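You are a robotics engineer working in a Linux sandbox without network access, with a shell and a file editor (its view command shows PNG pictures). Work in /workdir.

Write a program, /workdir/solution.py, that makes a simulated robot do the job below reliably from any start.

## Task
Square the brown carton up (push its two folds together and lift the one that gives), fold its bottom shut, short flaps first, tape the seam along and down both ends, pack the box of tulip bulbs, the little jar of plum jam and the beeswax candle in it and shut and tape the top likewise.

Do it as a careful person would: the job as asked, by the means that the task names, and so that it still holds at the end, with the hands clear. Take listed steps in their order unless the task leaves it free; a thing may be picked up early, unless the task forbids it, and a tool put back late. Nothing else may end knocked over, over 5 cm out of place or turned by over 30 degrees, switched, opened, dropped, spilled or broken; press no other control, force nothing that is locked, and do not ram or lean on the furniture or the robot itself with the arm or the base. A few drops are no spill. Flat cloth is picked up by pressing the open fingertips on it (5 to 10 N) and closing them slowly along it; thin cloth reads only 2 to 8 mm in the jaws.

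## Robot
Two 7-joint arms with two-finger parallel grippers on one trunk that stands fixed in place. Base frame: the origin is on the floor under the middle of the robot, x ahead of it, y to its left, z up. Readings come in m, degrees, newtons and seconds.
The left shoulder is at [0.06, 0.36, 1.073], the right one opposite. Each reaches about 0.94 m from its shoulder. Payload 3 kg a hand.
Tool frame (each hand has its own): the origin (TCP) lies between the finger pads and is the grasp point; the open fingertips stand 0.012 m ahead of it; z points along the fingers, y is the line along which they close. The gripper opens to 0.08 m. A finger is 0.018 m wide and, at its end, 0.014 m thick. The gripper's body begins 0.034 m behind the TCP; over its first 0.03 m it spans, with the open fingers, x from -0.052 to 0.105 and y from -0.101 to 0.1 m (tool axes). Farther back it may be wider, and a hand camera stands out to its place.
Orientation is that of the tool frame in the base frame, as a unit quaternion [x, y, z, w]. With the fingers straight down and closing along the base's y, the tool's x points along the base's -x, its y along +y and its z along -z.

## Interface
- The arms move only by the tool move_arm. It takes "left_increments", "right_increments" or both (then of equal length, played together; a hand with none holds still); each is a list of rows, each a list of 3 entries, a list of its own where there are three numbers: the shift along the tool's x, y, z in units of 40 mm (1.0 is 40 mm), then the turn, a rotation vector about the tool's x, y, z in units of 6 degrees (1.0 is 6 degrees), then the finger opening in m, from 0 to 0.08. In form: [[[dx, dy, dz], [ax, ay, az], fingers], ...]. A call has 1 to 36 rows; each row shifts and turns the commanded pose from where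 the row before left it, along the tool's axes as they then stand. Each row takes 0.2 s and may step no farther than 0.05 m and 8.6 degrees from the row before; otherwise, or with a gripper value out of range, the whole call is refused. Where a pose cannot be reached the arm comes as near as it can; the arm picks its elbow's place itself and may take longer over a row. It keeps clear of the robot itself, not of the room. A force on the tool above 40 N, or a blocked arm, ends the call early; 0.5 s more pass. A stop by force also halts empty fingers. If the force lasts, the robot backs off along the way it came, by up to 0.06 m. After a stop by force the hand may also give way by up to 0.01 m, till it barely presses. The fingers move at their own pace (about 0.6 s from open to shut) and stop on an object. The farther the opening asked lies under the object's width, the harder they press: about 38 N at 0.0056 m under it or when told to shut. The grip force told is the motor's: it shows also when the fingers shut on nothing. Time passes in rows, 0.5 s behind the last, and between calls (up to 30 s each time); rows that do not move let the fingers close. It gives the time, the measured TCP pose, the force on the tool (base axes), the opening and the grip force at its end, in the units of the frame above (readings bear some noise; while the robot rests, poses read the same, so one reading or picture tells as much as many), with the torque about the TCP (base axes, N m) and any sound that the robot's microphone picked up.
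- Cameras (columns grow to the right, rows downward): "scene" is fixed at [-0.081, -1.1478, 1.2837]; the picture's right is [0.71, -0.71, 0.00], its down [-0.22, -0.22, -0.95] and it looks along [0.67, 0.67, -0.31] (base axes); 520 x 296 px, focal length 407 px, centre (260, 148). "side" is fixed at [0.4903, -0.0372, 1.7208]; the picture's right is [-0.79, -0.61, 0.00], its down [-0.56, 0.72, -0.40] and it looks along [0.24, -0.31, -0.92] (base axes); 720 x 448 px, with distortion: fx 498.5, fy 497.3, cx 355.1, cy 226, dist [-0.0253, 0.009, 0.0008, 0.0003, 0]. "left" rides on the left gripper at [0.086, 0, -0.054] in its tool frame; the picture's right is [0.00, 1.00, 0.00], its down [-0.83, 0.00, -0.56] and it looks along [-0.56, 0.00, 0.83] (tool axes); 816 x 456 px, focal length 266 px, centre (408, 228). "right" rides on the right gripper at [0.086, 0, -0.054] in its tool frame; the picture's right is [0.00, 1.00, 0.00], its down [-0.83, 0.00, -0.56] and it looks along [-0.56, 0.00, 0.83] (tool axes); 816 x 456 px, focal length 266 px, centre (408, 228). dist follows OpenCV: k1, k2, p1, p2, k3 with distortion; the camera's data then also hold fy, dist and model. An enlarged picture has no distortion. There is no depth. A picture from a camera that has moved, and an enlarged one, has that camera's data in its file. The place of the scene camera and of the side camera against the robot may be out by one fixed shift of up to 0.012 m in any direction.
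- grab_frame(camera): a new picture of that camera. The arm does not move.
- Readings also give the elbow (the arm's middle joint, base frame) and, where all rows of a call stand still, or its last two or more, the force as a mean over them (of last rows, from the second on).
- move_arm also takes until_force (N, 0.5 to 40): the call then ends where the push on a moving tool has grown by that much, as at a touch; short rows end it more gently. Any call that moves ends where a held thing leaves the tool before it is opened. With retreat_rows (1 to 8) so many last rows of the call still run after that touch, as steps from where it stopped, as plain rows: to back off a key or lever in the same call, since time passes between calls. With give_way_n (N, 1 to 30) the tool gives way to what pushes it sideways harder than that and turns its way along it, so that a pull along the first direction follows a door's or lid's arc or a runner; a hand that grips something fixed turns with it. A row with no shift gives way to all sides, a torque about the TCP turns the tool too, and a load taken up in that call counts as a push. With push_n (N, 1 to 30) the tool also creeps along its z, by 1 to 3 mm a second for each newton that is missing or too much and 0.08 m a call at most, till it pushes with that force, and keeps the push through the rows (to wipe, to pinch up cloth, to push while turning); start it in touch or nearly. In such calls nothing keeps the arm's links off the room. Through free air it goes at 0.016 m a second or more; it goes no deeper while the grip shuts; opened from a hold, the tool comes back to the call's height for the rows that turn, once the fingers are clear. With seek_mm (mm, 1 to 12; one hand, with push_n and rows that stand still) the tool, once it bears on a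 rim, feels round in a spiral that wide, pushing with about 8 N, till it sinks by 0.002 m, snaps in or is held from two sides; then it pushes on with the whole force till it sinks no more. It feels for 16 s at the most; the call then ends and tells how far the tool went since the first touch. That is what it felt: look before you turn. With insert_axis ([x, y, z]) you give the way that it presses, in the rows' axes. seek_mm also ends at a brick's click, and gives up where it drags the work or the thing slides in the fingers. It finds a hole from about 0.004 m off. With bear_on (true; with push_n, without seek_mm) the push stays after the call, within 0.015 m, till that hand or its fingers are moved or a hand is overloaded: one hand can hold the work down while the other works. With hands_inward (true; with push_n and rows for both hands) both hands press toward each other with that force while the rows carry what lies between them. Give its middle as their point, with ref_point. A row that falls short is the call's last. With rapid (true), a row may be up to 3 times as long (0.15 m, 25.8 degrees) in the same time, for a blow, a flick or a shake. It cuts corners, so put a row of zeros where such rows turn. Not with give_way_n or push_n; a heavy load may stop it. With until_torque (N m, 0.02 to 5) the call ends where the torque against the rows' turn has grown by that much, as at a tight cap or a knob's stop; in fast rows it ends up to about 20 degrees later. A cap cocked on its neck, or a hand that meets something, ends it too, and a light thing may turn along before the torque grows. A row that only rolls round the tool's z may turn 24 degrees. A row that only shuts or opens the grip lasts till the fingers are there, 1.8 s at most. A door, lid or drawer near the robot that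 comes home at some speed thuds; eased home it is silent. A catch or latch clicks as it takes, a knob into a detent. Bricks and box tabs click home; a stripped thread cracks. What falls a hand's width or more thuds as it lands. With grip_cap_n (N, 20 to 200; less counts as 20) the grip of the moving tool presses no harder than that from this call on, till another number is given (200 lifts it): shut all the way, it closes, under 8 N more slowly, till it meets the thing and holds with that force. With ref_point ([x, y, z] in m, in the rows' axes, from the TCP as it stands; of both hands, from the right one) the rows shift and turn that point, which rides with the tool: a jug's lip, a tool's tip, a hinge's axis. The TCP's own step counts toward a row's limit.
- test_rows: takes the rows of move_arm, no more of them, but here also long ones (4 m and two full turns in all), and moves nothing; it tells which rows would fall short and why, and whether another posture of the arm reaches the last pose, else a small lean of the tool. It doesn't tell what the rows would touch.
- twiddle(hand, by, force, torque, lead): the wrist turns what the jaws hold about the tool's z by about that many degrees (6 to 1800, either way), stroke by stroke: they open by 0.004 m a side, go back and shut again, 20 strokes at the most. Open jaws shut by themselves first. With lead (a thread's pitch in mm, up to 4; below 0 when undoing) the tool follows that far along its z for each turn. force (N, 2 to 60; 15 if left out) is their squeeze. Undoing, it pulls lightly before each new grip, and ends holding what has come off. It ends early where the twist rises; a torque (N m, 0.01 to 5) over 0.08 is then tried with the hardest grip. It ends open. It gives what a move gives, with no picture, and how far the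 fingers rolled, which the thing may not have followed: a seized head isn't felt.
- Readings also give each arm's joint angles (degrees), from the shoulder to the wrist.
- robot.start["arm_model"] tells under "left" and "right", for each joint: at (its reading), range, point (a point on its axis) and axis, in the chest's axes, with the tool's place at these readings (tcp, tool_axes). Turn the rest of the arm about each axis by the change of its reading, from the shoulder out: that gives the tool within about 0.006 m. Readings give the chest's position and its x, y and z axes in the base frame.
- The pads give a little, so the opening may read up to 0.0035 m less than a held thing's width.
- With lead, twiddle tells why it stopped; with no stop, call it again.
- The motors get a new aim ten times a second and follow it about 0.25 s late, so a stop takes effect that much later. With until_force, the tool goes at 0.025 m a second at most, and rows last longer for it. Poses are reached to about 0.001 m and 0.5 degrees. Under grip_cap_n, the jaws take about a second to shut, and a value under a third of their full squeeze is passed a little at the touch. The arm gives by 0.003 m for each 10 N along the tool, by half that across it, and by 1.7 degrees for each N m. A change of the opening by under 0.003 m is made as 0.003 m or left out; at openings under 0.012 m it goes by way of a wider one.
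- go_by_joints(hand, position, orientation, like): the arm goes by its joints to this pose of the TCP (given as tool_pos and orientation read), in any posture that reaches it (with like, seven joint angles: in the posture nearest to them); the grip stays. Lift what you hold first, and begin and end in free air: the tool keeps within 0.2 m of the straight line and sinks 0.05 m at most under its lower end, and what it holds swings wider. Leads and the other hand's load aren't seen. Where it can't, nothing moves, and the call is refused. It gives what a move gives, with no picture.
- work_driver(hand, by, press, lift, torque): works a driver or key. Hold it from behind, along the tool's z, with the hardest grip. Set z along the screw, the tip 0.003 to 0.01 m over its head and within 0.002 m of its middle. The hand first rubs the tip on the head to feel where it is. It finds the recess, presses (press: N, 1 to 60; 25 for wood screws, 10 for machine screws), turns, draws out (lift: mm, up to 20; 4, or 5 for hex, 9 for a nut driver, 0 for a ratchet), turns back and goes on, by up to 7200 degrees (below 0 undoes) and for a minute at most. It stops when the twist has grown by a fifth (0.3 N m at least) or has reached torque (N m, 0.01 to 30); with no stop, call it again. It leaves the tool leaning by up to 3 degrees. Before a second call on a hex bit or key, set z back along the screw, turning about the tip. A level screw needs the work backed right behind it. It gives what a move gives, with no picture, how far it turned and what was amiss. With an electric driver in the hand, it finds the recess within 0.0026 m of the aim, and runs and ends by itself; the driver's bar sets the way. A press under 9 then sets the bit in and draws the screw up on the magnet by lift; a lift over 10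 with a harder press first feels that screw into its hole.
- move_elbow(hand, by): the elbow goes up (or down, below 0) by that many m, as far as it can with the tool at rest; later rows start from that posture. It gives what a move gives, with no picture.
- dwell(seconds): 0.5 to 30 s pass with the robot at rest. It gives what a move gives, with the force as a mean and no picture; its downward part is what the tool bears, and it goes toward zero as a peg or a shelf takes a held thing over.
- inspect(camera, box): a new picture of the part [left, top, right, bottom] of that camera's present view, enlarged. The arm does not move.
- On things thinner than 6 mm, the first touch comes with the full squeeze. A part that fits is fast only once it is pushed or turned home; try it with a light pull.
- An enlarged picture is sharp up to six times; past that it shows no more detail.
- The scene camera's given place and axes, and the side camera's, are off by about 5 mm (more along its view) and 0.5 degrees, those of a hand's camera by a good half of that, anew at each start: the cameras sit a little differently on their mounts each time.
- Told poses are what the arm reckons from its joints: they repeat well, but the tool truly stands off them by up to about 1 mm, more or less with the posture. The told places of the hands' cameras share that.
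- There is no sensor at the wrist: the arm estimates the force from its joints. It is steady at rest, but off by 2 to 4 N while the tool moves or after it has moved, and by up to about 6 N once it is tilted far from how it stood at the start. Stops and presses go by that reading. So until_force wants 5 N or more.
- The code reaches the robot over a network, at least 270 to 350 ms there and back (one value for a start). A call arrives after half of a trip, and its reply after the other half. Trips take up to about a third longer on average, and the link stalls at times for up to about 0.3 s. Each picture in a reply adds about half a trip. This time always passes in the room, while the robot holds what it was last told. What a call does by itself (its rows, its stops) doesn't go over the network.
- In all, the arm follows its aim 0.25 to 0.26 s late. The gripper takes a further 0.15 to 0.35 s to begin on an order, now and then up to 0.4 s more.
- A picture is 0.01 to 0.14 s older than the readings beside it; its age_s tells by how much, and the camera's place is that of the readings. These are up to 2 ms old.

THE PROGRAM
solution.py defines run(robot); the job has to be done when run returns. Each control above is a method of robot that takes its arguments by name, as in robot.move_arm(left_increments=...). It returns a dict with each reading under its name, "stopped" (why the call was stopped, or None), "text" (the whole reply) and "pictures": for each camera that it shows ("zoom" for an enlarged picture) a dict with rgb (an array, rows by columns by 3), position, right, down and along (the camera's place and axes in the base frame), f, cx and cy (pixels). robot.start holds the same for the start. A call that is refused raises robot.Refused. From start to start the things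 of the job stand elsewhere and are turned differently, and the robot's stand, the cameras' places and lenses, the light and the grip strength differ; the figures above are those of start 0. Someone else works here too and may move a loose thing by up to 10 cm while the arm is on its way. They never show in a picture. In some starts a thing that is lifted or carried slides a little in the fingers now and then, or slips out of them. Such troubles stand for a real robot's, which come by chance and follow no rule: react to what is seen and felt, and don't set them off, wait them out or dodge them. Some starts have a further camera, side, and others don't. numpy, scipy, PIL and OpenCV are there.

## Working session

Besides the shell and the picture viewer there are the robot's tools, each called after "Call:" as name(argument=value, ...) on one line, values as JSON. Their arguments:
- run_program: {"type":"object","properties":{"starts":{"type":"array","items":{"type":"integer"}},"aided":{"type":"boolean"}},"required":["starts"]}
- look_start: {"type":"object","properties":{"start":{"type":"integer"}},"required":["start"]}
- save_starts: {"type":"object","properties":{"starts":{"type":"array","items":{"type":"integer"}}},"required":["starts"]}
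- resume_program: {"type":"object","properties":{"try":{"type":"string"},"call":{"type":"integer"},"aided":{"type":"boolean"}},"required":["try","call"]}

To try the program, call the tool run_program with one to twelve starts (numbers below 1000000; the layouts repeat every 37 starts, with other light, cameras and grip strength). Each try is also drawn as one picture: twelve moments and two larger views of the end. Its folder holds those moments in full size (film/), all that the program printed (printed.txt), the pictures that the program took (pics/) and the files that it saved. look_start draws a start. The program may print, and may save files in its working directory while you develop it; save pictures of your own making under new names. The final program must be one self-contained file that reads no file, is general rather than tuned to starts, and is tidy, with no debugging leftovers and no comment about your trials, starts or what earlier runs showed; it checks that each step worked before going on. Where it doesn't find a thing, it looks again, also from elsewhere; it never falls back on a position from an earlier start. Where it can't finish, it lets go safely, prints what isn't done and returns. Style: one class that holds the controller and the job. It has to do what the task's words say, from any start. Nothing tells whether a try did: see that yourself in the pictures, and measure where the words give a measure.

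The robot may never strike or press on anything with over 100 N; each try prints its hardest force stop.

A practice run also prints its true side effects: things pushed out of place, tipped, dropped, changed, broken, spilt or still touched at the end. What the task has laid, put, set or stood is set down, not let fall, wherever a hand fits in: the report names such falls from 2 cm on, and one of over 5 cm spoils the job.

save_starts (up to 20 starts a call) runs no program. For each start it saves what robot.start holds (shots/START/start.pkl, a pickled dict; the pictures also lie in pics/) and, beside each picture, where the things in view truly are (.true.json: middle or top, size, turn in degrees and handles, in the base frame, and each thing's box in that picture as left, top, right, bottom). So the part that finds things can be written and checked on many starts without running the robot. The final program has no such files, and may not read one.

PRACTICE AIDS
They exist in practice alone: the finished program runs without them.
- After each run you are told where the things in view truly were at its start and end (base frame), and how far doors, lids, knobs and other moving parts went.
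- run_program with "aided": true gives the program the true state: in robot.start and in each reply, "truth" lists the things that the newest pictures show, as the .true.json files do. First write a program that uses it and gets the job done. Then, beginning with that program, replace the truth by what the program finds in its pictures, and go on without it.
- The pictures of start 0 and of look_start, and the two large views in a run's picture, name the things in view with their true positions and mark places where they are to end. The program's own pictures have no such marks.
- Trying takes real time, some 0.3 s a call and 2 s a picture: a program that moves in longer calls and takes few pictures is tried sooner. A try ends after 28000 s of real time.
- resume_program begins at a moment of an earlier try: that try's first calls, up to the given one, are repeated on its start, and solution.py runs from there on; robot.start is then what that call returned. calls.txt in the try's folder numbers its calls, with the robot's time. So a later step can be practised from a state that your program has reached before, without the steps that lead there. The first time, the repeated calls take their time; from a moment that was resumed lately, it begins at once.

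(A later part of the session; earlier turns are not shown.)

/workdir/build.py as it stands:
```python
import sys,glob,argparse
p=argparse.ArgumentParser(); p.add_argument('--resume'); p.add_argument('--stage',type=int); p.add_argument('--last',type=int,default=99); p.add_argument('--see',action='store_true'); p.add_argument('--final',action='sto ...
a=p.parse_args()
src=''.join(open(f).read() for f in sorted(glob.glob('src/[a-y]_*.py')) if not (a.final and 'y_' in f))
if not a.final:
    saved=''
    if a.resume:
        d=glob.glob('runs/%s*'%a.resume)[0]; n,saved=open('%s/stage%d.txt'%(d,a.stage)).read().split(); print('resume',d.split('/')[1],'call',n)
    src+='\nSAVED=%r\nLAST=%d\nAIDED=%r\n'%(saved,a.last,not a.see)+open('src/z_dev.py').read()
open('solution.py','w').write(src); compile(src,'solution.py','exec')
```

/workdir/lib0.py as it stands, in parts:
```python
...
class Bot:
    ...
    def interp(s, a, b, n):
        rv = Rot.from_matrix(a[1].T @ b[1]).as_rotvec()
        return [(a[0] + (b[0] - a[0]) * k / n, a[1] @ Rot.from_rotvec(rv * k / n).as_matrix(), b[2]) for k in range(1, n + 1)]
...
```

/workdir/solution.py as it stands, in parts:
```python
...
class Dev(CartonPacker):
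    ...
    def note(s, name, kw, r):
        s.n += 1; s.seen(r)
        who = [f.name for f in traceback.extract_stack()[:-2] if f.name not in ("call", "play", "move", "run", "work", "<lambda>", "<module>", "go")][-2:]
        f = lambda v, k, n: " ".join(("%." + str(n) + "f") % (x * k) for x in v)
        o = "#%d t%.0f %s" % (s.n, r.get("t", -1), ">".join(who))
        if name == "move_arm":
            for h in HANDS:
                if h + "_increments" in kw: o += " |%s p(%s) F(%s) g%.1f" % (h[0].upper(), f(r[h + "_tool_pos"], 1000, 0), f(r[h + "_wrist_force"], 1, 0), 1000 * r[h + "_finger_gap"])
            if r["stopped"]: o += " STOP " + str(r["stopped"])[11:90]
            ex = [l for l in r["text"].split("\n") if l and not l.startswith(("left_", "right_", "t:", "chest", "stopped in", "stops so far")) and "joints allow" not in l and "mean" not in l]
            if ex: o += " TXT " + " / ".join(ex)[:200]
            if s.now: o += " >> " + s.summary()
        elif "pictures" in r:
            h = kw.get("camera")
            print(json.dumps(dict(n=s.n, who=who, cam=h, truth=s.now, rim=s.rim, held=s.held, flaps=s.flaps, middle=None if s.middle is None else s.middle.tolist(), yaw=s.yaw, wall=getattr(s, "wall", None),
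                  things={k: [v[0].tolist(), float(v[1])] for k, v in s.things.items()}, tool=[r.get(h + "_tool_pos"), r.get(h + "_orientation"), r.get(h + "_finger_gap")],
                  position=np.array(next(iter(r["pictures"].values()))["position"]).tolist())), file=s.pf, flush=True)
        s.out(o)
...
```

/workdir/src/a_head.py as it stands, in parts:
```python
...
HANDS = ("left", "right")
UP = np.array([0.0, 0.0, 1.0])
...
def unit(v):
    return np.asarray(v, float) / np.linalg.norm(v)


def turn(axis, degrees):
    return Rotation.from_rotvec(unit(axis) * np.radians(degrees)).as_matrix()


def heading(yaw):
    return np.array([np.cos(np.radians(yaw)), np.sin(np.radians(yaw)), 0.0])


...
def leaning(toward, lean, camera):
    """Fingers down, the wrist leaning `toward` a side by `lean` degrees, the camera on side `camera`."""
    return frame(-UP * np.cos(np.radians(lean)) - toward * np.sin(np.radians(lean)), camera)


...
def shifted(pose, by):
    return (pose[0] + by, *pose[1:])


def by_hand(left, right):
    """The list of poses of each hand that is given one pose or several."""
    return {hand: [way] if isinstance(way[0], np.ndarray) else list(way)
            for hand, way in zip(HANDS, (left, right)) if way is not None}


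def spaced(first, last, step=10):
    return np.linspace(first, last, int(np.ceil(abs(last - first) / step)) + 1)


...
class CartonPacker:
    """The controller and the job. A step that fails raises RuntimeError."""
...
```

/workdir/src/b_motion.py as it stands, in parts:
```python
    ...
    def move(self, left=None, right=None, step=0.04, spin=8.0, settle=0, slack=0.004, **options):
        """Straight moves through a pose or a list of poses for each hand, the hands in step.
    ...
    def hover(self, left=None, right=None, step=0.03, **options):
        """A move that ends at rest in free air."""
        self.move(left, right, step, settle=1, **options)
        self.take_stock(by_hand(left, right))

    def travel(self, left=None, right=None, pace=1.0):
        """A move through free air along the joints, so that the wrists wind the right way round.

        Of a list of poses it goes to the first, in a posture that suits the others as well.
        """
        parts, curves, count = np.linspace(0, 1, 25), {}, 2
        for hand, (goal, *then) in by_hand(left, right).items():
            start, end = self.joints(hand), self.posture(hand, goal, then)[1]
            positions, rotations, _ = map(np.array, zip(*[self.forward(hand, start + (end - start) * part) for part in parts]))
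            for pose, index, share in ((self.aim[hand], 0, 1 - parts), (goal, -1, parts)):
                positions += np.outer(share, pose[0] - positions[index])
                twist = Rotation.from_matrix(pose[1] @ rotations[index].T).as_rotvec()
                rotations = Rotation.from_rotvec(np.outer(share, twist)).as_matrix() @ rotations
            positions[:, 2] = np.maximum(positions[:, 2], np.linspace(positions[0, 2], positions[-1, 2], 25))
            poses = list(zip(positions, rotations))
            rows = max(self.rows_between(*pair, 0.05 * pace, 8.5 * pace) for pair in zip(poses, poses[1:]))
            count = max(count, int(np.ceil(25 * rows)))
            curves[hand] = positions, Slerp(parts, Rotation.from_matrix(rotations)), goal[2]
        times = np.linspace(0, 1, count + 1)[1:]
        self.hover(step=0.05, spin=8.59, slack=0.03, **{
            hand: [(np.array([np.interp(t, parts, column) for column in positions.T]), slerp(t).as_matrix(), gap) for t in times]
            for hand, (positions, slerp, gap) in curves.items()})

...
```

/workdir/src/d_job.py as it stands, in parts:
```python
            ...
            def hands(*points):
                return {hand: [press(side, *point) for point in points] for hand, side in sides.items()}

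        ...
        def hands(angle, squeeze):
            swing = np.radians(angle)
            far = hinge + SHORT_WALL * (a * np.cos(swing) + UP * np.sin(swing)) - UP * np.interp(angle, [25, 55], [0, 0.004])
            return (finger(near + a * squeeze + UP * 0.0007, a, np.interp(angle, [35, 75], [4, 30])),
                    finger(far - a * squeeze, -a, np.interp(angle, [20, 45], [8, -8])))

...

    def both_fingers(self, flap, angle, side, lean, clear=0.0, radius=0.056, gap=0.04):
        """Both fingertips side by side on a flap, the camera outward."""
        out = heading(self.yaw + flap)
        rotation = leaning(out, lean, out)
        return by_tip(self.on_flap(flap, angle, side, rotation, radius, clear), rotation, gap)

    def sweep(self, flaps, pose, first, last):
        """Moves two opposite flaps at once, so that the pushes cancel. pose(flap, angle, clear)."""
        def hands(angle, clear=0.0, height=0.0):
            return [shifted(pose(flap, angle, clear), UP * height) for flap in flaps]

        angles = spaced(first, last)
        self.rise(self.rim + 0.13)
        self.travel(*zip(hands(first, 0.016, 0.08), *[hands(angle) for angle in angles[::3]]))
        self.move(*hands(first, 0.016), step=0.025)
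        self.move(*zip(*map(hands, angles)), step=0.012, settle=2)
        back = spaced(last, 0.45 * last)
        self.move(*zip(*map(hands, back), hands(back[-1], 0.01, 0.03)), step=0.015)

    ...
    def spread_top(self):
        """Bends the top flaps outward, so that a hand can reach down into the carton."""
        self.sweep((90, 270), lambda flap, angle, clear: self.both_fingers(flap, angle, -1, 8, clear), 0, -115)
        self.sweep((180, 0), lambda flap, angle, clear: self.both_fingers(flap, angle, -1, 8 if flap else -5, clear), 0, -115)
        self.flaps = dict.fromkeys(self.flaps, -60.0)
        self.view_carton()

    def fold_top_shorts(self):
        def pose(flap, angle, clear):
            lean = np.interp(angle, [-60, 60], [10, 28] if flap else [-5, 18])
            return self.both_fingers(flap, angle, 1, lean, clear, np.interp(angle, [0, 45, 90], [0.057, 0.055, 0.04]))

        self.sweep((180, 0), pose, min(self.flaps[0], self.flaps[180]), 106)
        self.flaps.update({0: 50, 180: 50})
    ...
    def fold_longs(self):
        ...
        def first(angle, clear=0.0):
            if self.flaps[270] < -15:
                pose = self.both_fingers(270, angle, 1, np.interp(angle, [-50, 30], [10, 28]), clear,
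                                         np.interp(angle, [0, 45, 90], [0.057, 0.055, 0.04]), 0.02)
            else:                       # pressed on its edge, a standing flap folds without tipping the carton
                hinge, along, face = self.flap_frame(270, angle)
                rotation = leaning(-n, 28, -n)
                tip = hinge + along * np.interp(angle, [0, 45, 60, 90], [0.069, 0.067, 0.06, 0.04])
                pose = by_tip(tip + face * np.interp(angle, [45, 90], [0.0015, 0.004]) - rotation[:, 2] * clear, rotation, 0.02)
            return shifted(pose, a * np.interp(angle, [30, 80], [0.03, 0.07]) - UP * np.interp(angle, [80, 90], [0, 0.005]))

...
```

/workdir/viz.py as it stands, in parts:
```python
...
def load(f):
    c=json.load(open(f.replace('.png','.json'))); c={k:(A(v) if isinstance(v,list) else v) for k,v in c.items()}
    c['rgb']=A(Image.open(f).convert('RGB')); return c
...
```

```bash
cd /workdir && sed -i 's/"<module>", "go")/"<module>", "go", "_run_code", "_run_module_as_main", "hover")/' src/z_dev.py; ./lg - '/t-1/d;s/_run_code>//' 230
```

```text
04:48
runs/054_start3
=== stage 3 open_tube call 37 real 0
#38 t86 travel>hover |L p(677 8 883) F(3 -0 0) g0.0 |R p(678 -387 888) F(0 -1 1) g0.0 >> (677 -119 772) y-90.0 t0 w2 b[0 -0 0 0]
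#39 t89 push_folds>hover |L p(676 9 796) F(3 1 0) g0.0 |R p(677 -388 800) F(0 -2 1) g0.0 >> (677 -119 772) y-90.0 t0 w2 b[0 -0 0 0]
#40 t92 open_tube>push_folds |L p(678 -10 783) F(3 10 3) g0.0 |R p(677 -370 788) F(-0 -12 0) g0.0 >> (677 -119 772) y-90.0 t0 w2 b[0 -0 0 0]
#41 t95 open_tube>push_folds |L p(680 -10 783) F(0 22 5) g0.0 |R p(677 -364 822) F(0 -23 5) g0.0 >> (678 -119 772) y-90.0 t0 w16 b[0 -0 0 0]
#42 t102 open_tube>push_folds |L p(678 -2 785) F(1 6 1) g0.0 |R p(678 -242 926) F(-0 -8 13) g0.0 >> (677 -118 776) y-90.0 t3 w86 b[0 -0 0 0]
#43 t104 open_tube>push_folds |R p(676 -354 870) F(-0 0 0) g0.0 >> (676 -121 772) y-90.0 t0 w33 b[0 -0 0 0]
#44 t106 open_tube>rise |R p(676 -355 970) F(1 -2 0) g0.0 >> (676 -121 772) y-90.0 t0 w33 b[0 -0 0 0]
#45 t110 travel>hover |R p(677 -374 984) F(-1 -2 -0) g24.0 >> (676 -121 772) y-90.0 t0 w33 b[0 -0 0 0]
=== stage 4 bend_square call 46 real 26
#47 t112 bend_square |R p(676 -345 857) F(-1 -4 1) g24.0 >> (676 -121 772) y-90.0 t0 w33 b[0 -0 0 0]
#48 t115 bend_square |R p(677 -317 849) F(-1 -12 4) g24.6 >> (677 -113 772) y-90.0 t0 w32 b[0 -0 0 0]
#49 t119 bend_square |R p(677 -255 908) F(0 -8 3) g34.6 >> (677 -115 774) y-90.0 t1 w69 b[0 -0 0 0]
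#50 t123 bend_square |L p(677 36 785) F(3 1 -0) g0.0 |R p(677 -179 917) F(-1 -4 19) g27.2 >> (677 -104 772) y-90.0 t0 w101 b[0 -0 0 0]
#51 t126 bend_square>leave_fold |L p(678 85 1055) F(3 0 0) g0.0 >> (677 -104 772) y-90.0 t0 w102 b[0 -0 0 0]
#52 t128 bend_square |R p(676 -142 894) F(0 -1 3) g22.7 STOP row 8 (right hand): the held thing left the tool; the commanded pose is now the >> (677 -123 772) y-90.0 t0 w128 b[0 -0 0 0]
#53 t129 bend_square |R p(676 -141 893) F(1 -0 4) g23.0 >> (677 -123 772) y-90.0 t0 w128 b[0 -0 0 0]
#54 t131 bend_square |R p(677 -134 887) F(0 -0 3) g23.0 >> (677 -123 772) y-90.0 t0 w132 b[0 -0 0 0]
#55 t132 bend_square |R p(676 -128 883) F(-0 -4 7) g22.7 >> (677 -122 772) y-90.0 t0 w135 b[0 -0 0 0]
#56 t134 bend_square |R p(678 -122 883) F(-1 -7 18) g22.7 >> (678 -117 772) y-90.0 t0 w135 b[0 -0 0 0]
#57 t138 bend_square |R p(676 -286 918) F(0 -2 -1) g22.7 >> (676 -124 772) y-90.0 t0 w89 b[0 -0 0 0]
#58 t140 bend_square |R p(677 -346 1028) F(1 -3 0) g22.7 >> (676 -124 772) y-90.0 t0 w89 b[0 -0 0 0]
=== stage 5 stand_bottom_up call 60 real 53
#61 t147 travel>hover |L p(674 41 1005) F(3 1 -0) g34.9 |R p(675 -293 1004) F(0 -3 -0) g34.6 >> (676 -124 772) y-90.0 t0 w89 b[0 -0 0 0]
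#62 t149 carry>hover |L p(675 3 865) F(3 -1 2) g34.9 |R p(674 -254 864) F(-2 -3 -1) g34.6 >> (676 -124 772) y-90.0 t0 w89 b[0 -0 0 0]
#63 t151 stand_bottom_up>carry |L p(676 -9 864) F(2 9 5) g34.9 |R p(675 -244 864) F(-1 -11 -0) g34.6 >> (677 -125 772) y-90.0 t0 w90 b[0 -0 0 0]
#64 t153 stand_bottom_up>carry |L p(676 -8 893) F(3 10 0) g34.9 |R p(676 -244 893) F(1 -12 -2) g34.6 >> (677 -126 801) y-90.0 t0 w90 b[0 -0 0 0]
#65 t161 stand_bottom_up>carry |L p(651 -16 908) F(2 10 1) g34.9 |R p(690 -248 909) F(2 -13 -0) g34.6 >> (579 -148 905) y-81.0 t89 w90 b[0 -0 0 0]
#66 t162 stand_bottom_up>carry |L p(651 -16 908) F(2 10 0) g34.9 |R p(690 -248 909) F(2 -13 -0) g34.6 >> (580 -148 905) y-81.0 t89 w90 b[0 -0 0 0]
#67 t164 stand_bottom_up>carry |L p(652 -16 890) F(2 10 7) g34.9 |R p(691 -248 891) F(1 -13 8) g34.6 >> (580 -148 889) y-81.0 t90 w91 b[0 -0 0 0]
#68 t166 stand_bottom_up>carry |L p(644 11 890) F(2 -0 2) g34.9 |R p(696 -275 889) F(1 -2 -1) g34.6 >> (579 -148 889) y-81.0 t90 w90 b[0 -0 0 0]
#69 t168 stand_bottom_up>carry |L p(639 41 1089) F(4 -0 0) g34.9 |R p(702 -305 1088) F(1 -3 -1) g34.6 >> (579 -148 889) y-81.0 t90 w90 b[0 -0 0 0]
#70 t175 travel>hover |L p(625 -8 1107) F(2 -0 -1) g80.0 |R p(672 -262 1107) F(2 -2 1) g79.7 >> (579 -148 889) y-81.0 t90 w90 b[0 -0 0 0]
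carton [ 0.65   -0.1355  0.77  ] -80.8 {0: -0.1, 90: 0.5, 180: 0.0, 270: 0.0} [0.163 0.163 0.167 0.167]
=== stage 6 fold_bottom_shorts call 72 real 81
#73 t180 travel>hover |L p(622 37 1062) F(1 -2 0) g80.0 |R p(678 -308 1062) F(2 -1 1) g79.7 >> (579 -148 889) y-81.0 t90 w90 b[0 -0 0 0]
#74 t182 fold_bottom_shorts>sweep |L p(622 36 982) F(1 -0 0) g80.0 |R p(678 -308 983) F(-0 -2 1) g79.7 >> (579 -148 889) y-81.0 t90 w90 b[0 -0 0 0]
#75 t186 fold_bottom_shorts>sweep |L p(632 -26 908) F(1 -0 5) g80.0 |R p(668 -246 908) F(1 -0 4) g80.0 >> (580 -148 889) y-80.0 t90 w90 b[131 130 0 0]
#76 t189 fold_bottom_shorts>sweep |L p(631 -22 996) F(2 -0 0) g80.0 |R p(669 -250 997) F(-0 -1 0) g79.7 >> (580 -147 889) y-80.0 t90 w90 b[70 69 0 0]
#77 t191 view_carton>rise |L p(631 -21 1046) F(3 1 -0) g80.0 |R p(669 -250 1047) F(2 -2 -0) g79.7 >> (580 -147 889) y-80.0 t90 w90 b[70 69 0 0]
#78 t194 travel>hover |L p(629 -7 1107) F(3 1 -0) g80.0 |R p(671 -264 1107) F(-0 -1 -0) g79.7 >> (580 -147 889) y-80.0 t90 w90 b[70 69 0 0]
carton [ 0.6505 -0.1355  0.77  ] -80.3 {0: 69.2, 90: 0.5, 180: 70.1, 270: 0.0} [0.163 0.163 0.167 0.167]
=== stage 7 swing_round call 80 real 93
#81 t201 travel>hover |L p(448 299 1100) F(-0 0 1) g80.0 |R p(580 -147 1058) F(1 -1 1) g39.7 >> (580 -147 889) y-80.0 t90 w90 b[70 69 0 0]
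#82 t202 swing_round |R p(580 -148 988) F(0 0 1) g39.7 >> (580 -147 889) y-80.0 t90 w90 b[70 69 0 0]
#83 t206 swing_round>grip |R p(580 -148 988) F(0 -0 0) g3.5 >> (580 -147 889) y-80.0 t90 w89 b[70 69 0 0]
#84 t210 swing_round |R p(624 -203 989) F(-0 -1 0) g3.5 >> (624 -202 890) y-20.0 t90 w87 b[70 69 -0 0]
#85 t212 swing_round>grip |R p(624 -203 989) F(0 -1 0) g40.3 >> (625 -202 889) y-20.0 t90 w87 b[70 69 -0 0]
#86 t213 view_carton>rise |R p(623 -202 1047) F(1 -1 0) g40.3 >> (625 -202 889) y-20.0 t90 w87 b[70 69 -0 0]
#87 t218 travel>hover |L p(694 -13 1108) F(3 0 -0) g80.0 |R p(603 -257 1107) F(-0 -0 -0) g80.0 >> (625 -202 889) y-20.0 t90 w87 b[70 69 -0 0]
carton [ 0.6522 -0.1355  0.77  ] -19.9 {0: 69.1, 90: 0.5, 180: 70.0, 270: -0.5} [0.163 0.163 0.167 0.167]
=== stage 8 fold_longs call 89 real 113
#90 t220 travel>hover |L p(668 -90 1056) F(2 0 0) g80.0 |R p(649 -234 1103) F(-1 -2 -1) g49.9 >> (625 -202 889) y-20.0 t90 w87 b[70 69 -0 0]
#91 t222 fold_longs |L p(668 -90 997) F(1 1 1) g80.0 |R p(650 -228 1031) F(0 -1 -1) g19.8 >> (625 -202 889) y-20.0 t90 w87 b[70 69 -0 0]
#92 t225 fold_longs |L p(669 -91 945) F(2 -1 4) g80.0 >> (625 -201 890) y-20.0 t90 w87 b[94 93 -0 -3]
#93 t232 fold_longs |R p(705 -191 953) F(-0 4 13) g20.2 >> (639 -208 889) y-19.0 t90 w93 b[95 94 90 -3]
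#94 t235 fold_longs |L p(632 -14 1076) F(1 -0 1) g80.0 >> (639 -210 889) y-19.0 t90 w93 b[90 90 90 -1]
#95 t238 travel>hover |L p(610 -52 1066) F(1 0 0) g40.0 >> (639 -210 889) y-19.0 t90 w93 b[90 90 90 -1]
#96 t240 fold_longs |L p(611 -51 1006) F(3 0 1) g40.0 >> (639 -210 889) y-19.0 t90 w93 b[90 90 90 -1]
#97 t245 fold_longs |L p(588 -115 953) F(1 -3 8) g39.4 >> (640 -213 889) y-17.0 t90 w91 b[90 90 90 90]
#98 t247 fold_longs |R p(684 -251 1027) F(1 -1 -0) g19.8 >> (640 -212 889) y-17.0 t90 w91 b[90 90 90 90]
=== stage 9 tape call 98 real 136
#99 t249 travel>hover |R p(640 -313 1068) F(1 0 0) g79.7 >> (640 -212 889) y-17.0 t90 w91 b[90 90 90 90]
carton [ 0.659 -0.143  0.77 ] -16.8 {0: 89.8, 90: 90.0, 180: 89.8, 270: 90.1} [0.163 0.163 0.167 0.167]
#102 t253 travel>hover |R p(698 -686 960) F(-0 -2 1) g60.2 >> (640 -212 889) y-17.0 t90 w91 b[90 90 90 90]
#104 t255 tape>take_gun |R p(698 -687 800) F(1 -1 1) g60.2 >> (640 -212 889) y-17.0 t90 w91 b[90 ? 90 90]
#105 t257 take_gun>grip |R p(698 -687 800) F(-0 -1 1) g22.1 >> (640 -212 889) y-17.0 t90 w91 b[90 ? 90 90]
#106 t259 take_gun>rise |R p(697 -686 1070) F(2 -0 -4) g22.1 >> (640 -212 889) y-17.0 t90 w91 b[90 ? 90 90]
#107 t267 travel>hover |R p(911 -220 1133) F(-1 -5 -5) g22.1 >> (640 -212 889) y-17.0 t90 w91 b[90 ? 90 90]
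#109 t269 tape>roll |R p(888 -212 1030) F(-0 -5 -3) g22.1 >> (640 -212 889) y-17.0 t90 w91 b[90 90 90 90]
#110 t272 tape>roll |R p(866 -206 1031) F(4 -6 -3) g22.1 >> (639 -212 889) y-17.0 t90 w91 b[90 90 90 90]
#111 t275 tape>roll |R p(866 -206 1086) F(3 -5 -3) g22.1 TXT heard: rip, rip >> (639 -212 889) y-17.0 t90 w91 b[90 90 90 90]
#112 t278 tape>roll |R p(843 -198 1102) F(-1 -4 -4) g22.1 >> (639 -212 889) y-17.0 t90 w91 b[90 90 90 90]
#113 t282 tape>roll |R p(768 -175 1117) F(0 -4 6) g22.1 TXT heard: rip, rip >> (639 -212 889) y-17.0 t90 w91 b[90 90 90 90]
#114 t284 tape |L p(570 -105 1016) F(1 1 0) g40.0 >> (639 -212 889) y-17.0 t90 w91 b[90 90 90 90]
#115 t286 tape |L p(622 36 1017) F(3 0 -1) g40.0 >> (639 -212 889) y-17.0 t90 w91 b[90 90 90 90]
#116 t290 travel>hover |L p(705 -17 1014) F(2 1 -0) g80.0 >> (639 -212 889) y-17.0 t90 w91 b[90 90 90 90]
#117 t292 tape |L p(681 -82 965) F(2 1 1) g80.0 >> (639 -212 889) y-17.0 t90 w91 b[90 90 90 90]
#118 t294 tape |L p(681 -82 954) F(1 1 10) g80.0 >> (639 -212 889) y-17.0 t90 w91 b[90 90 90 90]
#119 t302 tape>roll |R p(507 -96 1110) F(3 -4 5) g21.8 TXT heard: rip, rip, rip, rip, rip >> (639 -213 889) y-17.0 t90 w91 b[90 90 90 90]
#120 t303 tape>roll |R p(486 -89 1105) F(1 -4 3) g21.8 TXT heard: rip >> (639 -213 889) y-17.0 t90 w91 b[90 90 90 90]
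#121 t311 tape>roll |R p(422 -70 1045) F(-4 -4 -3) g22.1 TXT heard: rip >> (640 -213 889) y-17.0 t90 w91 b[90 90 90 90]
#122 t314 tape>roll |R p(423 -70 1001) F(-3 -3 -4) g22.1 TXT heard: rip >> (640 -213 889) y-17.0 t90 w91 b[90 90 90 90]
#123 t317 tape>roll |R p(470 -84 1041) F(-5 -3 -4) g22.1 TXT heard: snap >> (641 -213 889) y-17.0 t90 w91 b[90 90 90 90]
#124 t320 tape>roll |R p(423 -71 1041) F(0 -4 -4) g22.1 >> (641 -213 889) y-17.0 t90 w91 b[90 90 90 90]
#125 t322 tape |L p(708 -8 1050) F(1 -1 1) g80.0 |R p(414 -68 1176) F(0 -4 -4) g22.1 >> (641 -212 889) y-17.0 t90 w91 b[90 90 90 90]
#126 t324 tape>roll |R p(614 -128 1269) F(-1 -4 -3) g22.1 >> (641 -212 889) y-17.0 t90 w91 b[90 90 90 90]
#127 t331 travel>hover |R p(698 -686 1021) F(1 -1 -3) g22.1 >> (641 -212 889) y-17.0 t90 w91 b[90 90 90 90]
#128 t334 set_down>hover |R p(699 -685 819) F(1 -1 -3) g22.1 >> (641 -212 889) y-17.0 t90 w91 b[90 90 90 90]
#129 t336 put_gun_back>set_down |R p(698 -687 800) F(0 -1 0) g22.1 >> (641 -212 889) y-17.0 t90 w91 b[90 90 90 90]
#130 t337 set_down>grip |R p(698 -687 799) F(-0 -1 1) g35.8 >> (641 -212 889) y-17.0 t90 w91 b[90 90 90 90]
#131 t339 put_gun_back>grip |R p(698 -687 799) F(-0 -1 1) g60.2 >> (641 -212 889) y-17.0 t90 w91 b[90 90 90 90]
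#132 t341 put_gun_back>rise |R p(698 -686 991) F(1 -1 0) g60.2 >> (641 -212 889) y-17.0 t90 w91 b[90 90 90 90]
#133 t342 view_carton>rise |R p(698 -686 1049) F(1 -0 -1) g60.2 >> (641 -212 889) y-17.0 t90 w91 b[90 90 90 90]
#134 t345 travel>hover |L p(696 -19 1108) F(3 0 1) g80.0 |R p(619 -267 1107) F(-0 -0 0) g80.0 >> (641 -212 889) y-17.0 t90 w91 b[90 90 90 90]
carton [ 0.66  -0.143  0.77 ] -16.8 {0: 90.0, 90: 90.3, 180: 90.0, 270: 90.3} [0.163 0.163 0.167 0.167]
=== stage 10 turn_over call 136 real 261
#137 t350 travel>hover |L p(700 -11 1020) F(3 2 3) g49.9 |R p(621 -274 1021) F(-1 -3 0) g49.9 >> (641 -212 889) y-17.0 t90 w91 b[90 90 90 90]
#138 t352 carry>hover |L p(689 -49 880) F(2 1 1) g49.9 |R p(631 -237 881) F(-1 -4 1) g49.9 >> (641 -212 889) y-17.0 t90 w91 b[90 90 90 90]
#139 t354 turn_over>carry |L p(687 -59 881) F(4 10 2) g49.9 |R p(636 -228 881) F(-5 -14 2) g49.9 >> (642 -212 889) y-17.0 t90 w91 b[90 90 90 90]
#140 t356 turn_over>carry |L p(686 -59 903) F(5 9 1) g49.9 |R p(636 -227 903) F(-3 -12 -1) g49.9 >> (642 -212 911) y-17.0 t90 w91 b[90 90 90 90]
#141 t364 turn_over>carry |L p(680 -55 930) F(6 10 2) g49.9 |R p(624 -220 930) F(-4 -13 -1) g49.9 >> (638 -208 922) y161.0 t90 w91 b[90 90 90 90]
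#142 t368 turn_over>carry |L p(679 -52 858) F(6 9 1) g49.9 |R p(620 -217 857) F(-4 -14 0) g50.2 >> (623 -201 843) y160.0 t90 w91 b[90 90 90 90]
#143 t371 turn_over>carry |L p(679 -52 835) F(5 8 0) g49.9 |R p(619 -218 835) F(-4 -13 1) g50.2 >> (623 -202 821) y160.0 t90 w91 b[90 90 90 90]
#144 t372 turn_over>carry |L p(688 -25 836) F(1 -1 1) g49.9 |R p(608 -246 836) F(-0 -3 0) g49.9 >> (621 -201 820) y160.0 t90 w91 b[90 90 90 90]
#145 t374 turn_over>carry |L p(699 2 1036) F(2 -1 0) g49.9 |R p(598 -273 1036) F(-0 -2 -0) g49.9 >> (621 -201 820) y160.0 t90 w91 b[90 90 90 90]
#146 t380 travel>hover |L p(692 -13 1039) F(3 1 -1) g80.0 |R p(604 -257 1039) F(2 -1 1) g80.0 >> (621 -201 820) y160.0 t90 w91 t[0 ? 1 1]
carton [ 0.647 -0.134  0.77 ] -19.9 {0: 0.4, 90: 1.4, 180: -0.0, 270: 0.9} [0.094 0.094 0.098 0.098]
=== stage 11 spread_top call 148 real 297
#149 t385 travel>hover |L p(663 -91 1019) F(1 0 0) g40.0 |R p(632 -177 1020) F(-1 -2 0) g40.0 >> (621 -201 820) y160.0 t90 w91 t[0 -0 1 1]
#150 t386 spread_top>sweep |L p(662 -92 940) F(3 1 1) g40.0 |R p(631 -177 939) F(-0 -2 1) g40.0 >> (621 -201 820) y160.0 t90 w91 t[0 -0 1 1]
#151 t390 spread_top>sweep |L p(690 -16 864) F(-0 0 4) g40.0 |R p(604 -253 862) F(1 -0 5) g40.0 >> (621 -202 820) y160.0 t90 w91 t[0 -0 -113 -111]
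#152 t393 spread_top>sweep |L p(683 -34 959) F(0 1 -0) g40.0 |R p(610 -234 958) F(1 -2 1) g40.0 >> (620 -202 820) y160.0 t90 w91 t[0 -0 -60 -58]
#153 t394 sweep>rise |L p(684 -34 998) F(2 1 1) g40.0 |R p(610 -235 997) F(0 -2 -1) g40.0 >> (620 -202 820) y160.0 t90 w91 t[0 -0 -60 -58]
#154 t400 travel>hover |L p(590 -105 1011) F(2 -0 0) g40.0 |R p(693 -181 1010) F(0 -1 1) g40.0 STOP row 12 (left hand): the arm was blocked (arm near the other arm); the commanded TXT left hand out of reach, approached as far as t
FAILED stopped in row 12 (left hand): the arm was blocked (arm near the other arm); the commanded pose is now the measured one [8.8, 36.1, 42.8, 86.7, -29.3, 64.6, 12.7] [-45.0, 70.3, 92.2, 96.1, -71.2, 86.2, -85.8]
```

```bash
cd /workdir && python3 - <<'E'
p='src/b_motion.py'; s=open(p).read()
s=s.replace('''    def travel(self, left=None, right=None, pace=1.0):
        """A move through free air along the joints, so that the wrists wind the right way round.

        Of a list of poses it goes to the first, in a posture that suits the others as well.
        """
        parts, curves, count = np.linspace(0, 1, 25), {}, 2
        for hand, (goal, *then) in by_hand(left, right).items():
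''','''    def travel(self, left=None, right=None, pace=1.0):
        """A move through free air; two hands keep far enough apart to turn.

        Of a list of poses it goes to the first, in a posture that suits the others as well.
        """
        ways = by_hand(left, right)
        start = len(ways) == 2 and apart(self.aim["left"], self.aim["right"])
        end = len(ways) == 2 and apart(ways["left"][0], ways["right"][0])
        if start:
            self.move(*start, slack=0.05)
        if end:
            self.swing({hand: [pose] + ways[hand] for hand, pose in zip(HANDS, end)}, pace)
            self.hover(ways["left"][0], ways["right"][0], slack=0.03)
        else:
            self.swing(ways, pace)

    def swing(self, ways, pace):
        """Goes along the joints, so that the wrists wind the right way round."""
        parts, curves, count = np.linspace(0, 1, 25), {}, 2
        for hand, (goal, *then) in ways.items():
''')
open(p,'w').write(s)
p='src/a_head.py'; s=open(p).read()
s=s.replace('''def spaced(first''','''def apart(left, right):
    """The two poses drawn apart till both hands have room to turn, or None where they have it."""
    between = (left[0] - right[0]) * [1, 1, 0]
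    lack = 0.26 - np.linalg.norm(between)
    if lack > 0.02:
        return shifted(left, unit(between) * lack / 2), shifted(right, -unit(between) * lack / 2)
    return None


def spaced(first''')
open(p,'w').write(s)
p='src/d_job.py'; s=open(p).read()
s=s.replace("a * np.interp(angle, [30, 80], [0.03, 0.07]) - UP","a * 0.06 - UP")
open(p,'w').write(s)
E
python3 build.py --resume 054_start3 --stage 11
```

```text
resume 054_start3 call 148
```

Call:
resume_program(try="054_start3", call=148, aided=true)

```text
start 3: the program ran to its end; ended at 402 s after 9 calls; force stops 0; side effects: none; picture: runs/055_start3/film.png
truly, at the start (base frame, m): brown carton middle [0.711, -0.308, 0.772], turned -47.0 degrees; box of tulip bulbs middle [0.587, 0.0, 0.791], turned -97.0 degrees; brown carton inside top [0.681, -0.337, 0.843], turned -47.0 degrees; little jar of plum jam middle [0.675, -0.534, 0.804], turned -92.0 degrees; beeswax candle middle [0.702, -0.065, 0.797], turned -111.0 degrees; brown carton left bottom flap middle [0.632, -0.341, 0.778], turned to 0.0 degrees (shut 90.0, open 0.0); brown carton front bottom flap middle [0.65, -0.366, 0.772], turned to 0.0 degrees (shut 90.0, open 0.0); brown carton left top flap middle [0.749, -0.231, 0.778], turned to 0.0 degrees (shut 90.0, open 0.0); brown carton left wall middle [0.69, -0.286, 0.778], turned to 2.0 degrees (shut 90.0, open 0.0); brown carton front top flap middle [0.772, -0.25, 0.772], turned to 0.0 degrees (shut 90.0, open 0.0); brown carton back bottom flap middle [0.747, -0.467, 0.781], turned to 0.0 degrees (shut 90.0, open 0.0); teal tape gun middle [0.731, -0.666, 0.799], turned 6.0 degrees; brown carton back wall middle [0.807, -0.41, 0.781], turned to 178.0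 degrees (shut 90.0, open 0.0); checked napkin middle [0.969, 0.066, 0.807], its own corners [[1.05, -0.029, 0.783], [0.895, 0.105, 0.775], [1.008, 0.147, 0.775], [1.03, 0.123, 0.775]], 23% lying open
truly, at the end (base frame, m): brown carton middle [0.621, -0.202, 0.82], turned 160.0 degrees; box of tulip bulbs middle [0.58, -0.54, 0.791], turned 135.0 degrees; brown carton inside top [0.645, -0.134, 0.778], turned 160.0 degrees; little jar of plum jam middle [0.675, -0.534, 0.804], turned -92.0 degrees; beeswax candle middle [0.73, -0.561, 0.797], turned 114.0 degrees; brown carton right top flap middle [0.551, -0.1, 0.9], turned to 0.0 degrees (shut 90.0, open 0.0); brown carton left top flap middle [0.742, -0.17, 0.9], turned to 0.4 degrees (shut 90.0, open 0.0); brown carton front top flap middle [0.61, -0.231, 0.886], turned to -59.1 degrees (shut 90.0, open 0.0); brown carton back top flap middle [0.683, -0.039, 0.887], turned to -58.4 degrees (shut 90.0, open 0.0); brown carton right wall middle [0.551, -0.1, 0.82], turned to 91.4 degrees (shut 90.0, open 0.0); brown carton left wall middle [0.743, -0.17, 0.82], turned to 91.4 degrees (shut 90.0, open 0.0); brown carton back wall middle [0.673, -0.068, 0.82], turned to 88.6 degrees (shut 90.0, open 0.0); brown carton right bottom flap middle [0.584, -0.113, 0.776], turned to 89.9 degrees (shut 90.0, open 0.0); brown carton left bottom flap middle [0.709, -0.157, 0.776], turned to 89.9 degrees (shut 90.0, open 0.0); brown carton back bottom flap middle [0.661, -0.102, 0.772], turned to 90.2 degrees (shut 90.0, open 0.0); brown carton front bottom flap middle [0.633, -0.168, 0.772], turned to 90.2 degrees (shut 90.0, open 0.0)
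truly, parts that move: brown carton left bottom flap turns from 90 (shut) to 0 (open) degrees: 0 at the start, 0 to 131.3 on the way, 89.9 at the end; brown carton front bottom flap turns from 90 (shut) to 0 (open) degrees: 0 at the start, -0.5 to 90.4 on the way, 90.2 at the end; brown carton left top flap turns from 90 (shut) to 0 (open) degrees: 0 at the start, 0 to 0.4 on the way, 0.4 at the end; brown carton left wall turns from 90 (shut) to 0 (open) degrees: 2 at the start, 2 to 135 on the way, 91.4 at the end; brown carton front top flap turns from 90 (shut) to 0 (open) degrees: 0 at the start, -112.2 to 3.8 on the way, -59.1 at the end; brown carton back bottom flap turns from 90 (shut) to 0 (open) degrees: 0 at the start, -3.1 to 90.3 on the way, 90.2 at the end; brown carton back wall turns from 90 (shut) to 0 (open) degrees: 178 at the start, 45 to 178 on the way, 88.6 at the end; brown carton right bottom flap turns from 90 (shut) to 0 (open) degrees: -0.1 at the start, -0.1 to 129.8 on the way, 89.9 at the end
```

```bash
cd /workdir && ./lg - '/t-1/d;s/y160.0 t90//' 200
```

```text
04:54
runs/055_start3
=== stage 11 spread_top call 148 real 0
#149 t385 travel>swing |L p(691 -11 1019) F(2 1 -1) g40.0 |R p(603 -257 1020) F(0 -1 1) g40.0 >> (621 -201 820)  w91 t[0 0 1 1]
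#150 t387 sweep>travel |L p(663 -92 1019) F(4 4 -2) g40.0 |R p(632 -176 1019) F(-1 -6 0) g40.0 >> (621 -201 820)  w91 t[0 0 1 1]
#151 t388 spread_top>sweep |L p(662 -92 940) F(1 6 -0) g40.0 |R p(631 -176 940) F(0 -4 1) g40.0 >> (621 -201 820)  w91 t[0 0 1 1]
#152 t392 spread_top>sweep |L p(690 -17 864) F(2 0 6) g40.0 |R p(604 -252 863) F(1 0 7) g40.0 >> (621 -202 820)  w91 t[0 0 -112 -111]
#153 t396 spread_top>sweep |L p(683 -35 960) F(2 -1 -0) g40.0 |R p(610 -234 959) F(-0 -2 1) g40.0 >> (621 -202 820)  w91 t[0 0 -59 -58]
#154 t398 sweep>rise |L p(683 -35 999) F(3 -1 -1) g40.0 |R p(610 -234 999) F(-1 -1 0) g40.0 >> (621 -202 820)  w91 t[0 0 -59 -58]
#155 t398 sweep>travel |L p(691 -13 999) F(0 -1 -1) g40.0 |R p(602 -256 998) F(1 -1 2) g40.0 >> (621 -202 820)  w91 t[0 0 -59 -58]
#156 t402 travel>swing |L p(579 -88 1008) F(2 -2 -1) g40.0 |R p(708 -214 1017) F(0 0 -1) g40.0 TXT left hand out of reach, approached as far as the arm can: row 8 (row 8: the arm would meet the other 
FAILED a pose was out of reach [2.9, 36.4, 48.9, 89.7, -30.8, 66.9, -9.4] [-20.0, 24.9, 36.3, 99.4, -11.6, 56.4, -102.4]
```

```bash
cd /workdir && grep '#156' runs/055_start3/log.txt | cut -c100-500; ls runs/055_start3/film runs/055_start3/pics | tr '\n' ' '; cat > tmp/links.py <<'E'
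import pickle,sys,numpy as np
sys.path.insert(0,'/workdir'); import solution as S
class R: start=pickle.load(open('/workdir/shots/3/start.pkl','rb'))
c=S.CartonPacker(R)
def links(hand,q):
    arm=c.arms[hand]; turns=S.Rotation.from_rotvec(arm["axis"]*(np.radians(q)-arm["at"])[:,None]).as_matrix(); rot,sh=np.eye(3),np.zeros(3); P=[]
    for i in range(7):
        P.append(rot@arm["point"][i]+sh); sh=sh+rot@(arm["point"][i]-turns[i]@arm["point"][i]); rot=rot@turns[i]
    return np.array(P+[rot@arm["tcp"]+sh]), rot@arm["tool"]
if __name__=="__main__":
  np.set_printoptions(precision=3,suppress=True)
  for h,q in (("left",[2.9,36.4,48.9,89.7,-30.8,66.9,-9.4]),("right",[-20.0,24.9,36.3,99.4,-11.6,56.4,-102.4])):
    P,Rm=links(h,q); print(h,P[[1,3,5,6,7]],Rm[:,0],Rm[:,2]); print(np.degrees(c.arms[h]["range"]))
E
python3 tmp/links.py
```

```text
left hand out of reach, approached as far as the arm can: row 8 (row 8: the arm would meet the other arm; short by 0.007 m and 4.0 degrees) >> (621 -202 820) y160.0 t90 w91 t[0 0 -59 -58]
runs/055_start3/film: 00_83s.png 01_95s.png 02_119s.png 03_132s.png 04_161s.png 05_186s.png 06_225s.png 07_253s.png 08_302s.png 09_337s.png 10_396s.png 11_402s.png  runs/055_start3/pics: 187_right.json 187_right.png 197_scene.json 197_scene.png left [[ 0.06   0.36   1.073]
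 [ 0.288  0.286  1.295]
 [ 0.526 -0.015  1.214]
 [ 0.575 -0.089  1.107]
 [ 0.578 -0.088  1.007]] [-0.378  0.926 -0.002] [ 0.028  0.009 -1.   ]
[[-164.  -99. -164.    6. -164.  -33. -209.]
 [ 164.   99.  164.  174.  164.  179.  119.]]
right [[ 0.06  -0.36   1.073]
 [ 0.258 -0.38   1.332]
 [ 0.615 -0.263  1.215]
 [ 0.703 -0.224  1.116]
 [ 0.708 -0.214  1.017]] [ 0.526 -0.848 -0.056] [ 0.051  0.098 -0.994]
[[-164.  -99. -164.    6. -164.  -33. -209.]
 [ 164.   99.  164.  174.  164.  179.  119.]]
```

View /workdir/runs/055_start3/film.png

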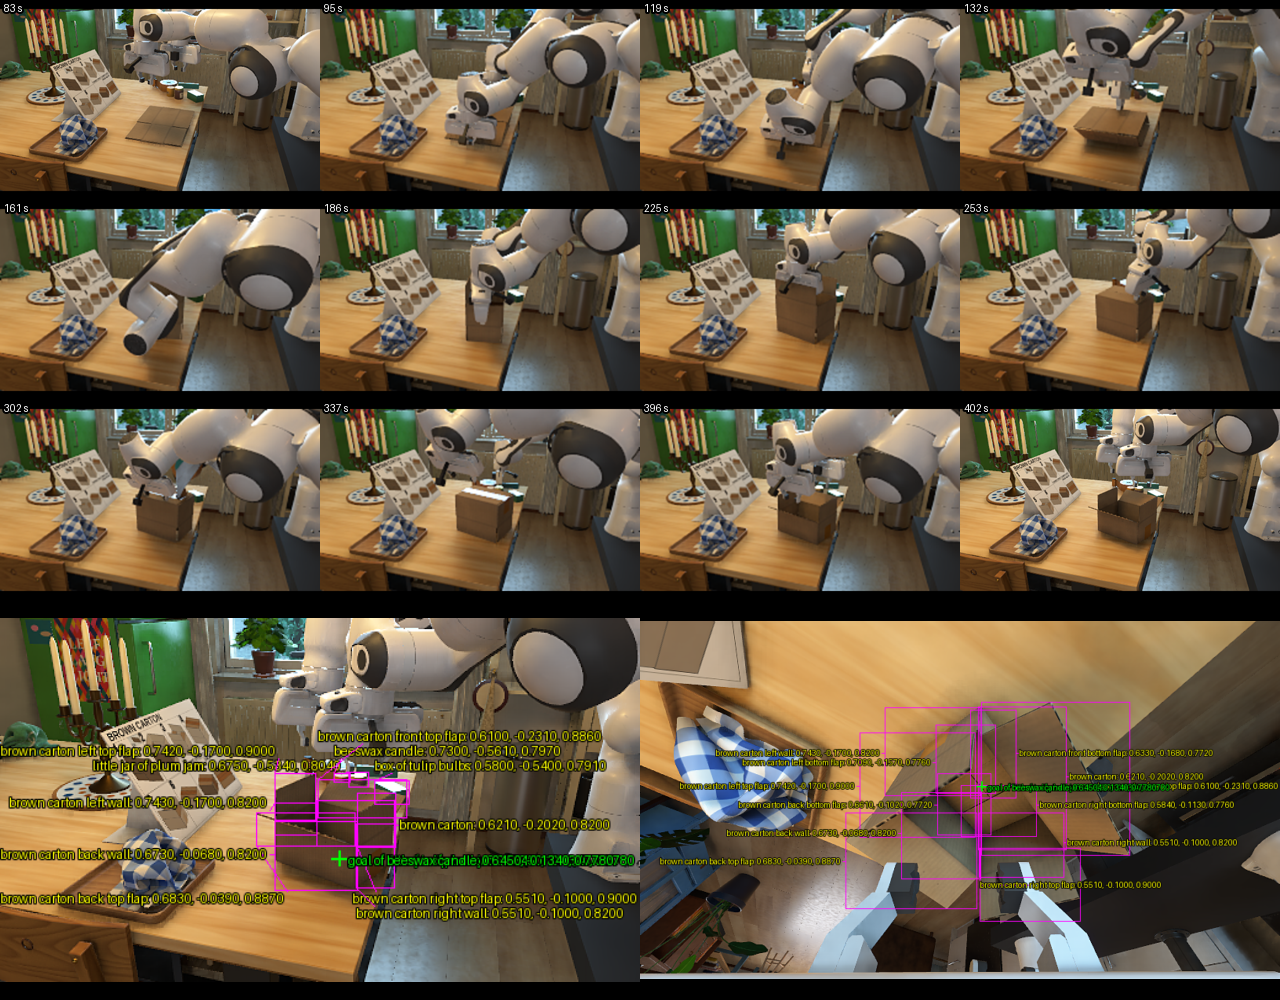

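```bash
cd /workdir && python3 - <<'E'
p='src/a_head.py'; s=open(p).read()
s=s.replace('''    between = (left[0] - right[0]) * [1, 1, 0]
    lack = 0.26 - np.linalg.norm(between)
    if lack > 0.02:
        return shifted(left, unit(between) * lack / 2), shifted(right, -unit(between) * lack / 2)
    return None
''','''    lack = 0.25 - (left[0][1] - right[0][1])
    return (shifted(left, heading(90) * lack / 2), shifted(right, heading(-90) * lack / 2)) if lack > 0.03 else None
''')
open(p,'w').write(s)
p='src/d_job.py'; s=open(p).read()
s=s.replace('''    def both_fingers(self, flap, angle, side, lean, clear=0.0, radius=0.056, gap=0.04):
        """Both fingertips side by side on a flap, the camera outward."""
        out = heading(self.yaw + flap)
        rotation = leaning(out, lean, out)
''','''    def both_fingers(self, flap, angle, side, lean, clear=0.0, radius=0.056, gap=0.04, roll=0):
        """Both fingertips side by side on a flap, the camera outward; `roll` leans the wrist along the hinge."""
        out = heading(self.yaw + flap)
        rotation = turn(out, roll) @ leaning(out, lean, out)
''')
s=s.replace('''self.both_fingers(flap, angle, -1, 8, clear), 0, -115)
        self.sweep((180, 0), lambda flap, angle, clear: self.both_fingers(flap, angle, -1, 8 if flap else -5, clear), 0, -115)
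''','''self.both_fingers(flap, angle, -1, 20, clear), 0, -115)
        self.sweep((180, 0), lambda flap, angle, clear: self.both_fingers(
            flap, angle, -1, 12 if flap else 3, clear, gap=0.0, roll=np.interp(angle, [-100, -40], [10, 18])), 0, -115)
''')
s=s.replace("np.interp(angle, [0, 45, 90], [0.057, 0.055, 0.04]))\n\n        self.sweep((180, 0), pose, min","np.interp(angle, [0, 45, 90], [0.057, 0.055, 0.04]), 0.0, 15)\n\n        self.sweep((180, 0), pose, min")
s=s.replace("hands(first, 0.016","hands(first, 0.013")
open(p,'w').write(s)
E
python3 build.py --resume 054_start3 --stage 11
```

```text
resume 054_start3 call 148
```

Call:
resume_program(try="054_start3", call=148, aided=true)

```text
start 3: the program ran to its end; ended at 593 s after 89 calls; force stops 0; side effects: pc carton back top is still touched; pc carton front top is still touched; picture: runs/056_start3/film.png
truly, at the start (base frame, m): brown carton middle [0.711, -0.308, 0.772], turned -47.0 degrees; box of tulip bulbs middle [0.587, 0.0, 0.791], turned -97.0 degrees; brown carton inside top [0.681, -0.337, 0.843], turned -47.0 degrees; little jar of plum jam middle [0.675, -0.534, 0.804], turned -92.0 degrees; beeswax candle middle [0.702, -0.065, 0.797], turned -111.0 degrees; brown carton left bottom flap middle [0.632, -0.341, 0.778], turned to 0.0 degrees (shut 90.0, open 0.0); brown carton front bottom flap middle [0.65, -0.366, 0.772], turned to 0.0 degrees (shut 90.0, open 0.0); brown carton left top flap middle [0.749, -0.231, 0.778], turned to 0.0 degrees (shut 90.0, open 0.0); brown carton left wall middle [0.69, -0.286, 0.778], turned to 2.0 degrees (shut 90.0, open 0.0); brown carton front top flap middle [0.772, -0.25, 0.772], turned to 0.0 degrees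 (shut 90.0, open 0.0); brown carton back bottom flap middle [0.747, -0.467, 0.781], turned to 0.0 degrees (shut 90.0, open 0.0); teal tape gun middle [0.731, -0.666, 0.799], turned 6.0 degrees; brown carton back wall middle [0.807, -0.41, 0.781], turned to 178.0 degrees (shut 90.0, open 0.0); checked napkin middle [0.969, 0.066, 0.807], its own corners [[1.05, -0.029, 0.783], [0.895, 0.105, 0.775], [1.008, 0.147, 0.775], [1.03, 0.123, 0.775]], 23% lying open
truly, at the end (base frame, m): brown carton middle [0.639, -0.209, 0.82], turned 158.0 degrees; box of tulip bulbs middle [0.712, -0.156, 0.798], turned 96.0 degrees; brown carton inside top [0.666, -0.142, 0.778], turned 158.0 degrees; little jar of plum jam middle [0.627, -0.091, 0.811], turned 133.0 degrees; beeswax candle middle [0.617, -0.154, 0.804], turned 114.0 degrees; brown carton left top flap middle [0.729, -0.167, 0.864], turned to 89.7 degrees (shut 90.0, open 0.0); brown carton front top flap middle [0.652, -0.176, 0.868], turned to 90.0 degrees (shut 90.0, open 0.0); brown carton right top flap middle [0.606, -0.119, 0.864], turned to 89.7 degrees (shut 90.0, open 0.0); brown carton left wall middle [0.762, -0.181, 0.82], turned to 91.4 degrees (shut 90.0, open 0.0); brown carton back top flap middle [0.69, -0.092, 0.9], turned to 26.3 degrees (shut 90.0, open 0.0); brown carton left bottom flap middle [0.729, -0.167, 0.775], turned to 89.7 degrees (shut 90.0, open 0.0); brown carton right wall middle [0.573, -0.104, 0.82], turned to 91.4 degrees (shut 90.0, open 0.0); brown carton front bottom flap middle [0.652, -0.176, 0.772], turned to 90.1 degrees (shut 90.0, open 0.0); brown carton back wall middle [0.696, -0.077, 0.82], turned to 88.6 degrees (shut 90.0, open 0.0); brown carton back bottom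 flap middle [0.683, -0.11, 0.772], turned to 90.0 degrees (shut 90.0, open 0.0); brown carton right bottom flap middle [0.606, -0.119, 0.775], turned to 89.7 degrees (shut 90.0, open 0.0)
truly, parts that move: brown carton left bottom flap turns from 90 (shut) to 0 (open) degrees: 0 at the start, 0 to 89.9 on the way, 89.7 at the end; brown carton front bottom flap turns from 90 (shut) to 0 (open) degrees: 0 at the start, 0 to 90.2 on the way, 90.1 at the end; brown carton left top flap turns from 90 (shut) to 0 (open) degrees: 0 at the start, -120 to 103 on the way, 89.7 at the end; brown carton left wall turns from 90 (shut) to 0 (open) degrees: 2 at the start, 2 to 91.4 on the way, 91.4 at the end; brown carton front top flap turns from 90 (shut) to 0 (open) degrees: 0 at the start, -113.6 to 90.4 on the way, 90 at the end; brown carton back bottom flap turns from 90 (shut) to 0 (open) degrees: 0 at the start, 0 to 90.2 on the way, 90 at the end; brown carton back wall turns from 90 (shut) to 0 (open) degrees: 178 at the start, 88.6 to 178 on the way, 88.6 at the end; brown carton back top flap turns from 90 (shut) to 0 (open) degrees: 1.4 at the start, -111.6 to 26.5 on the way, 26.3 at the end
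```

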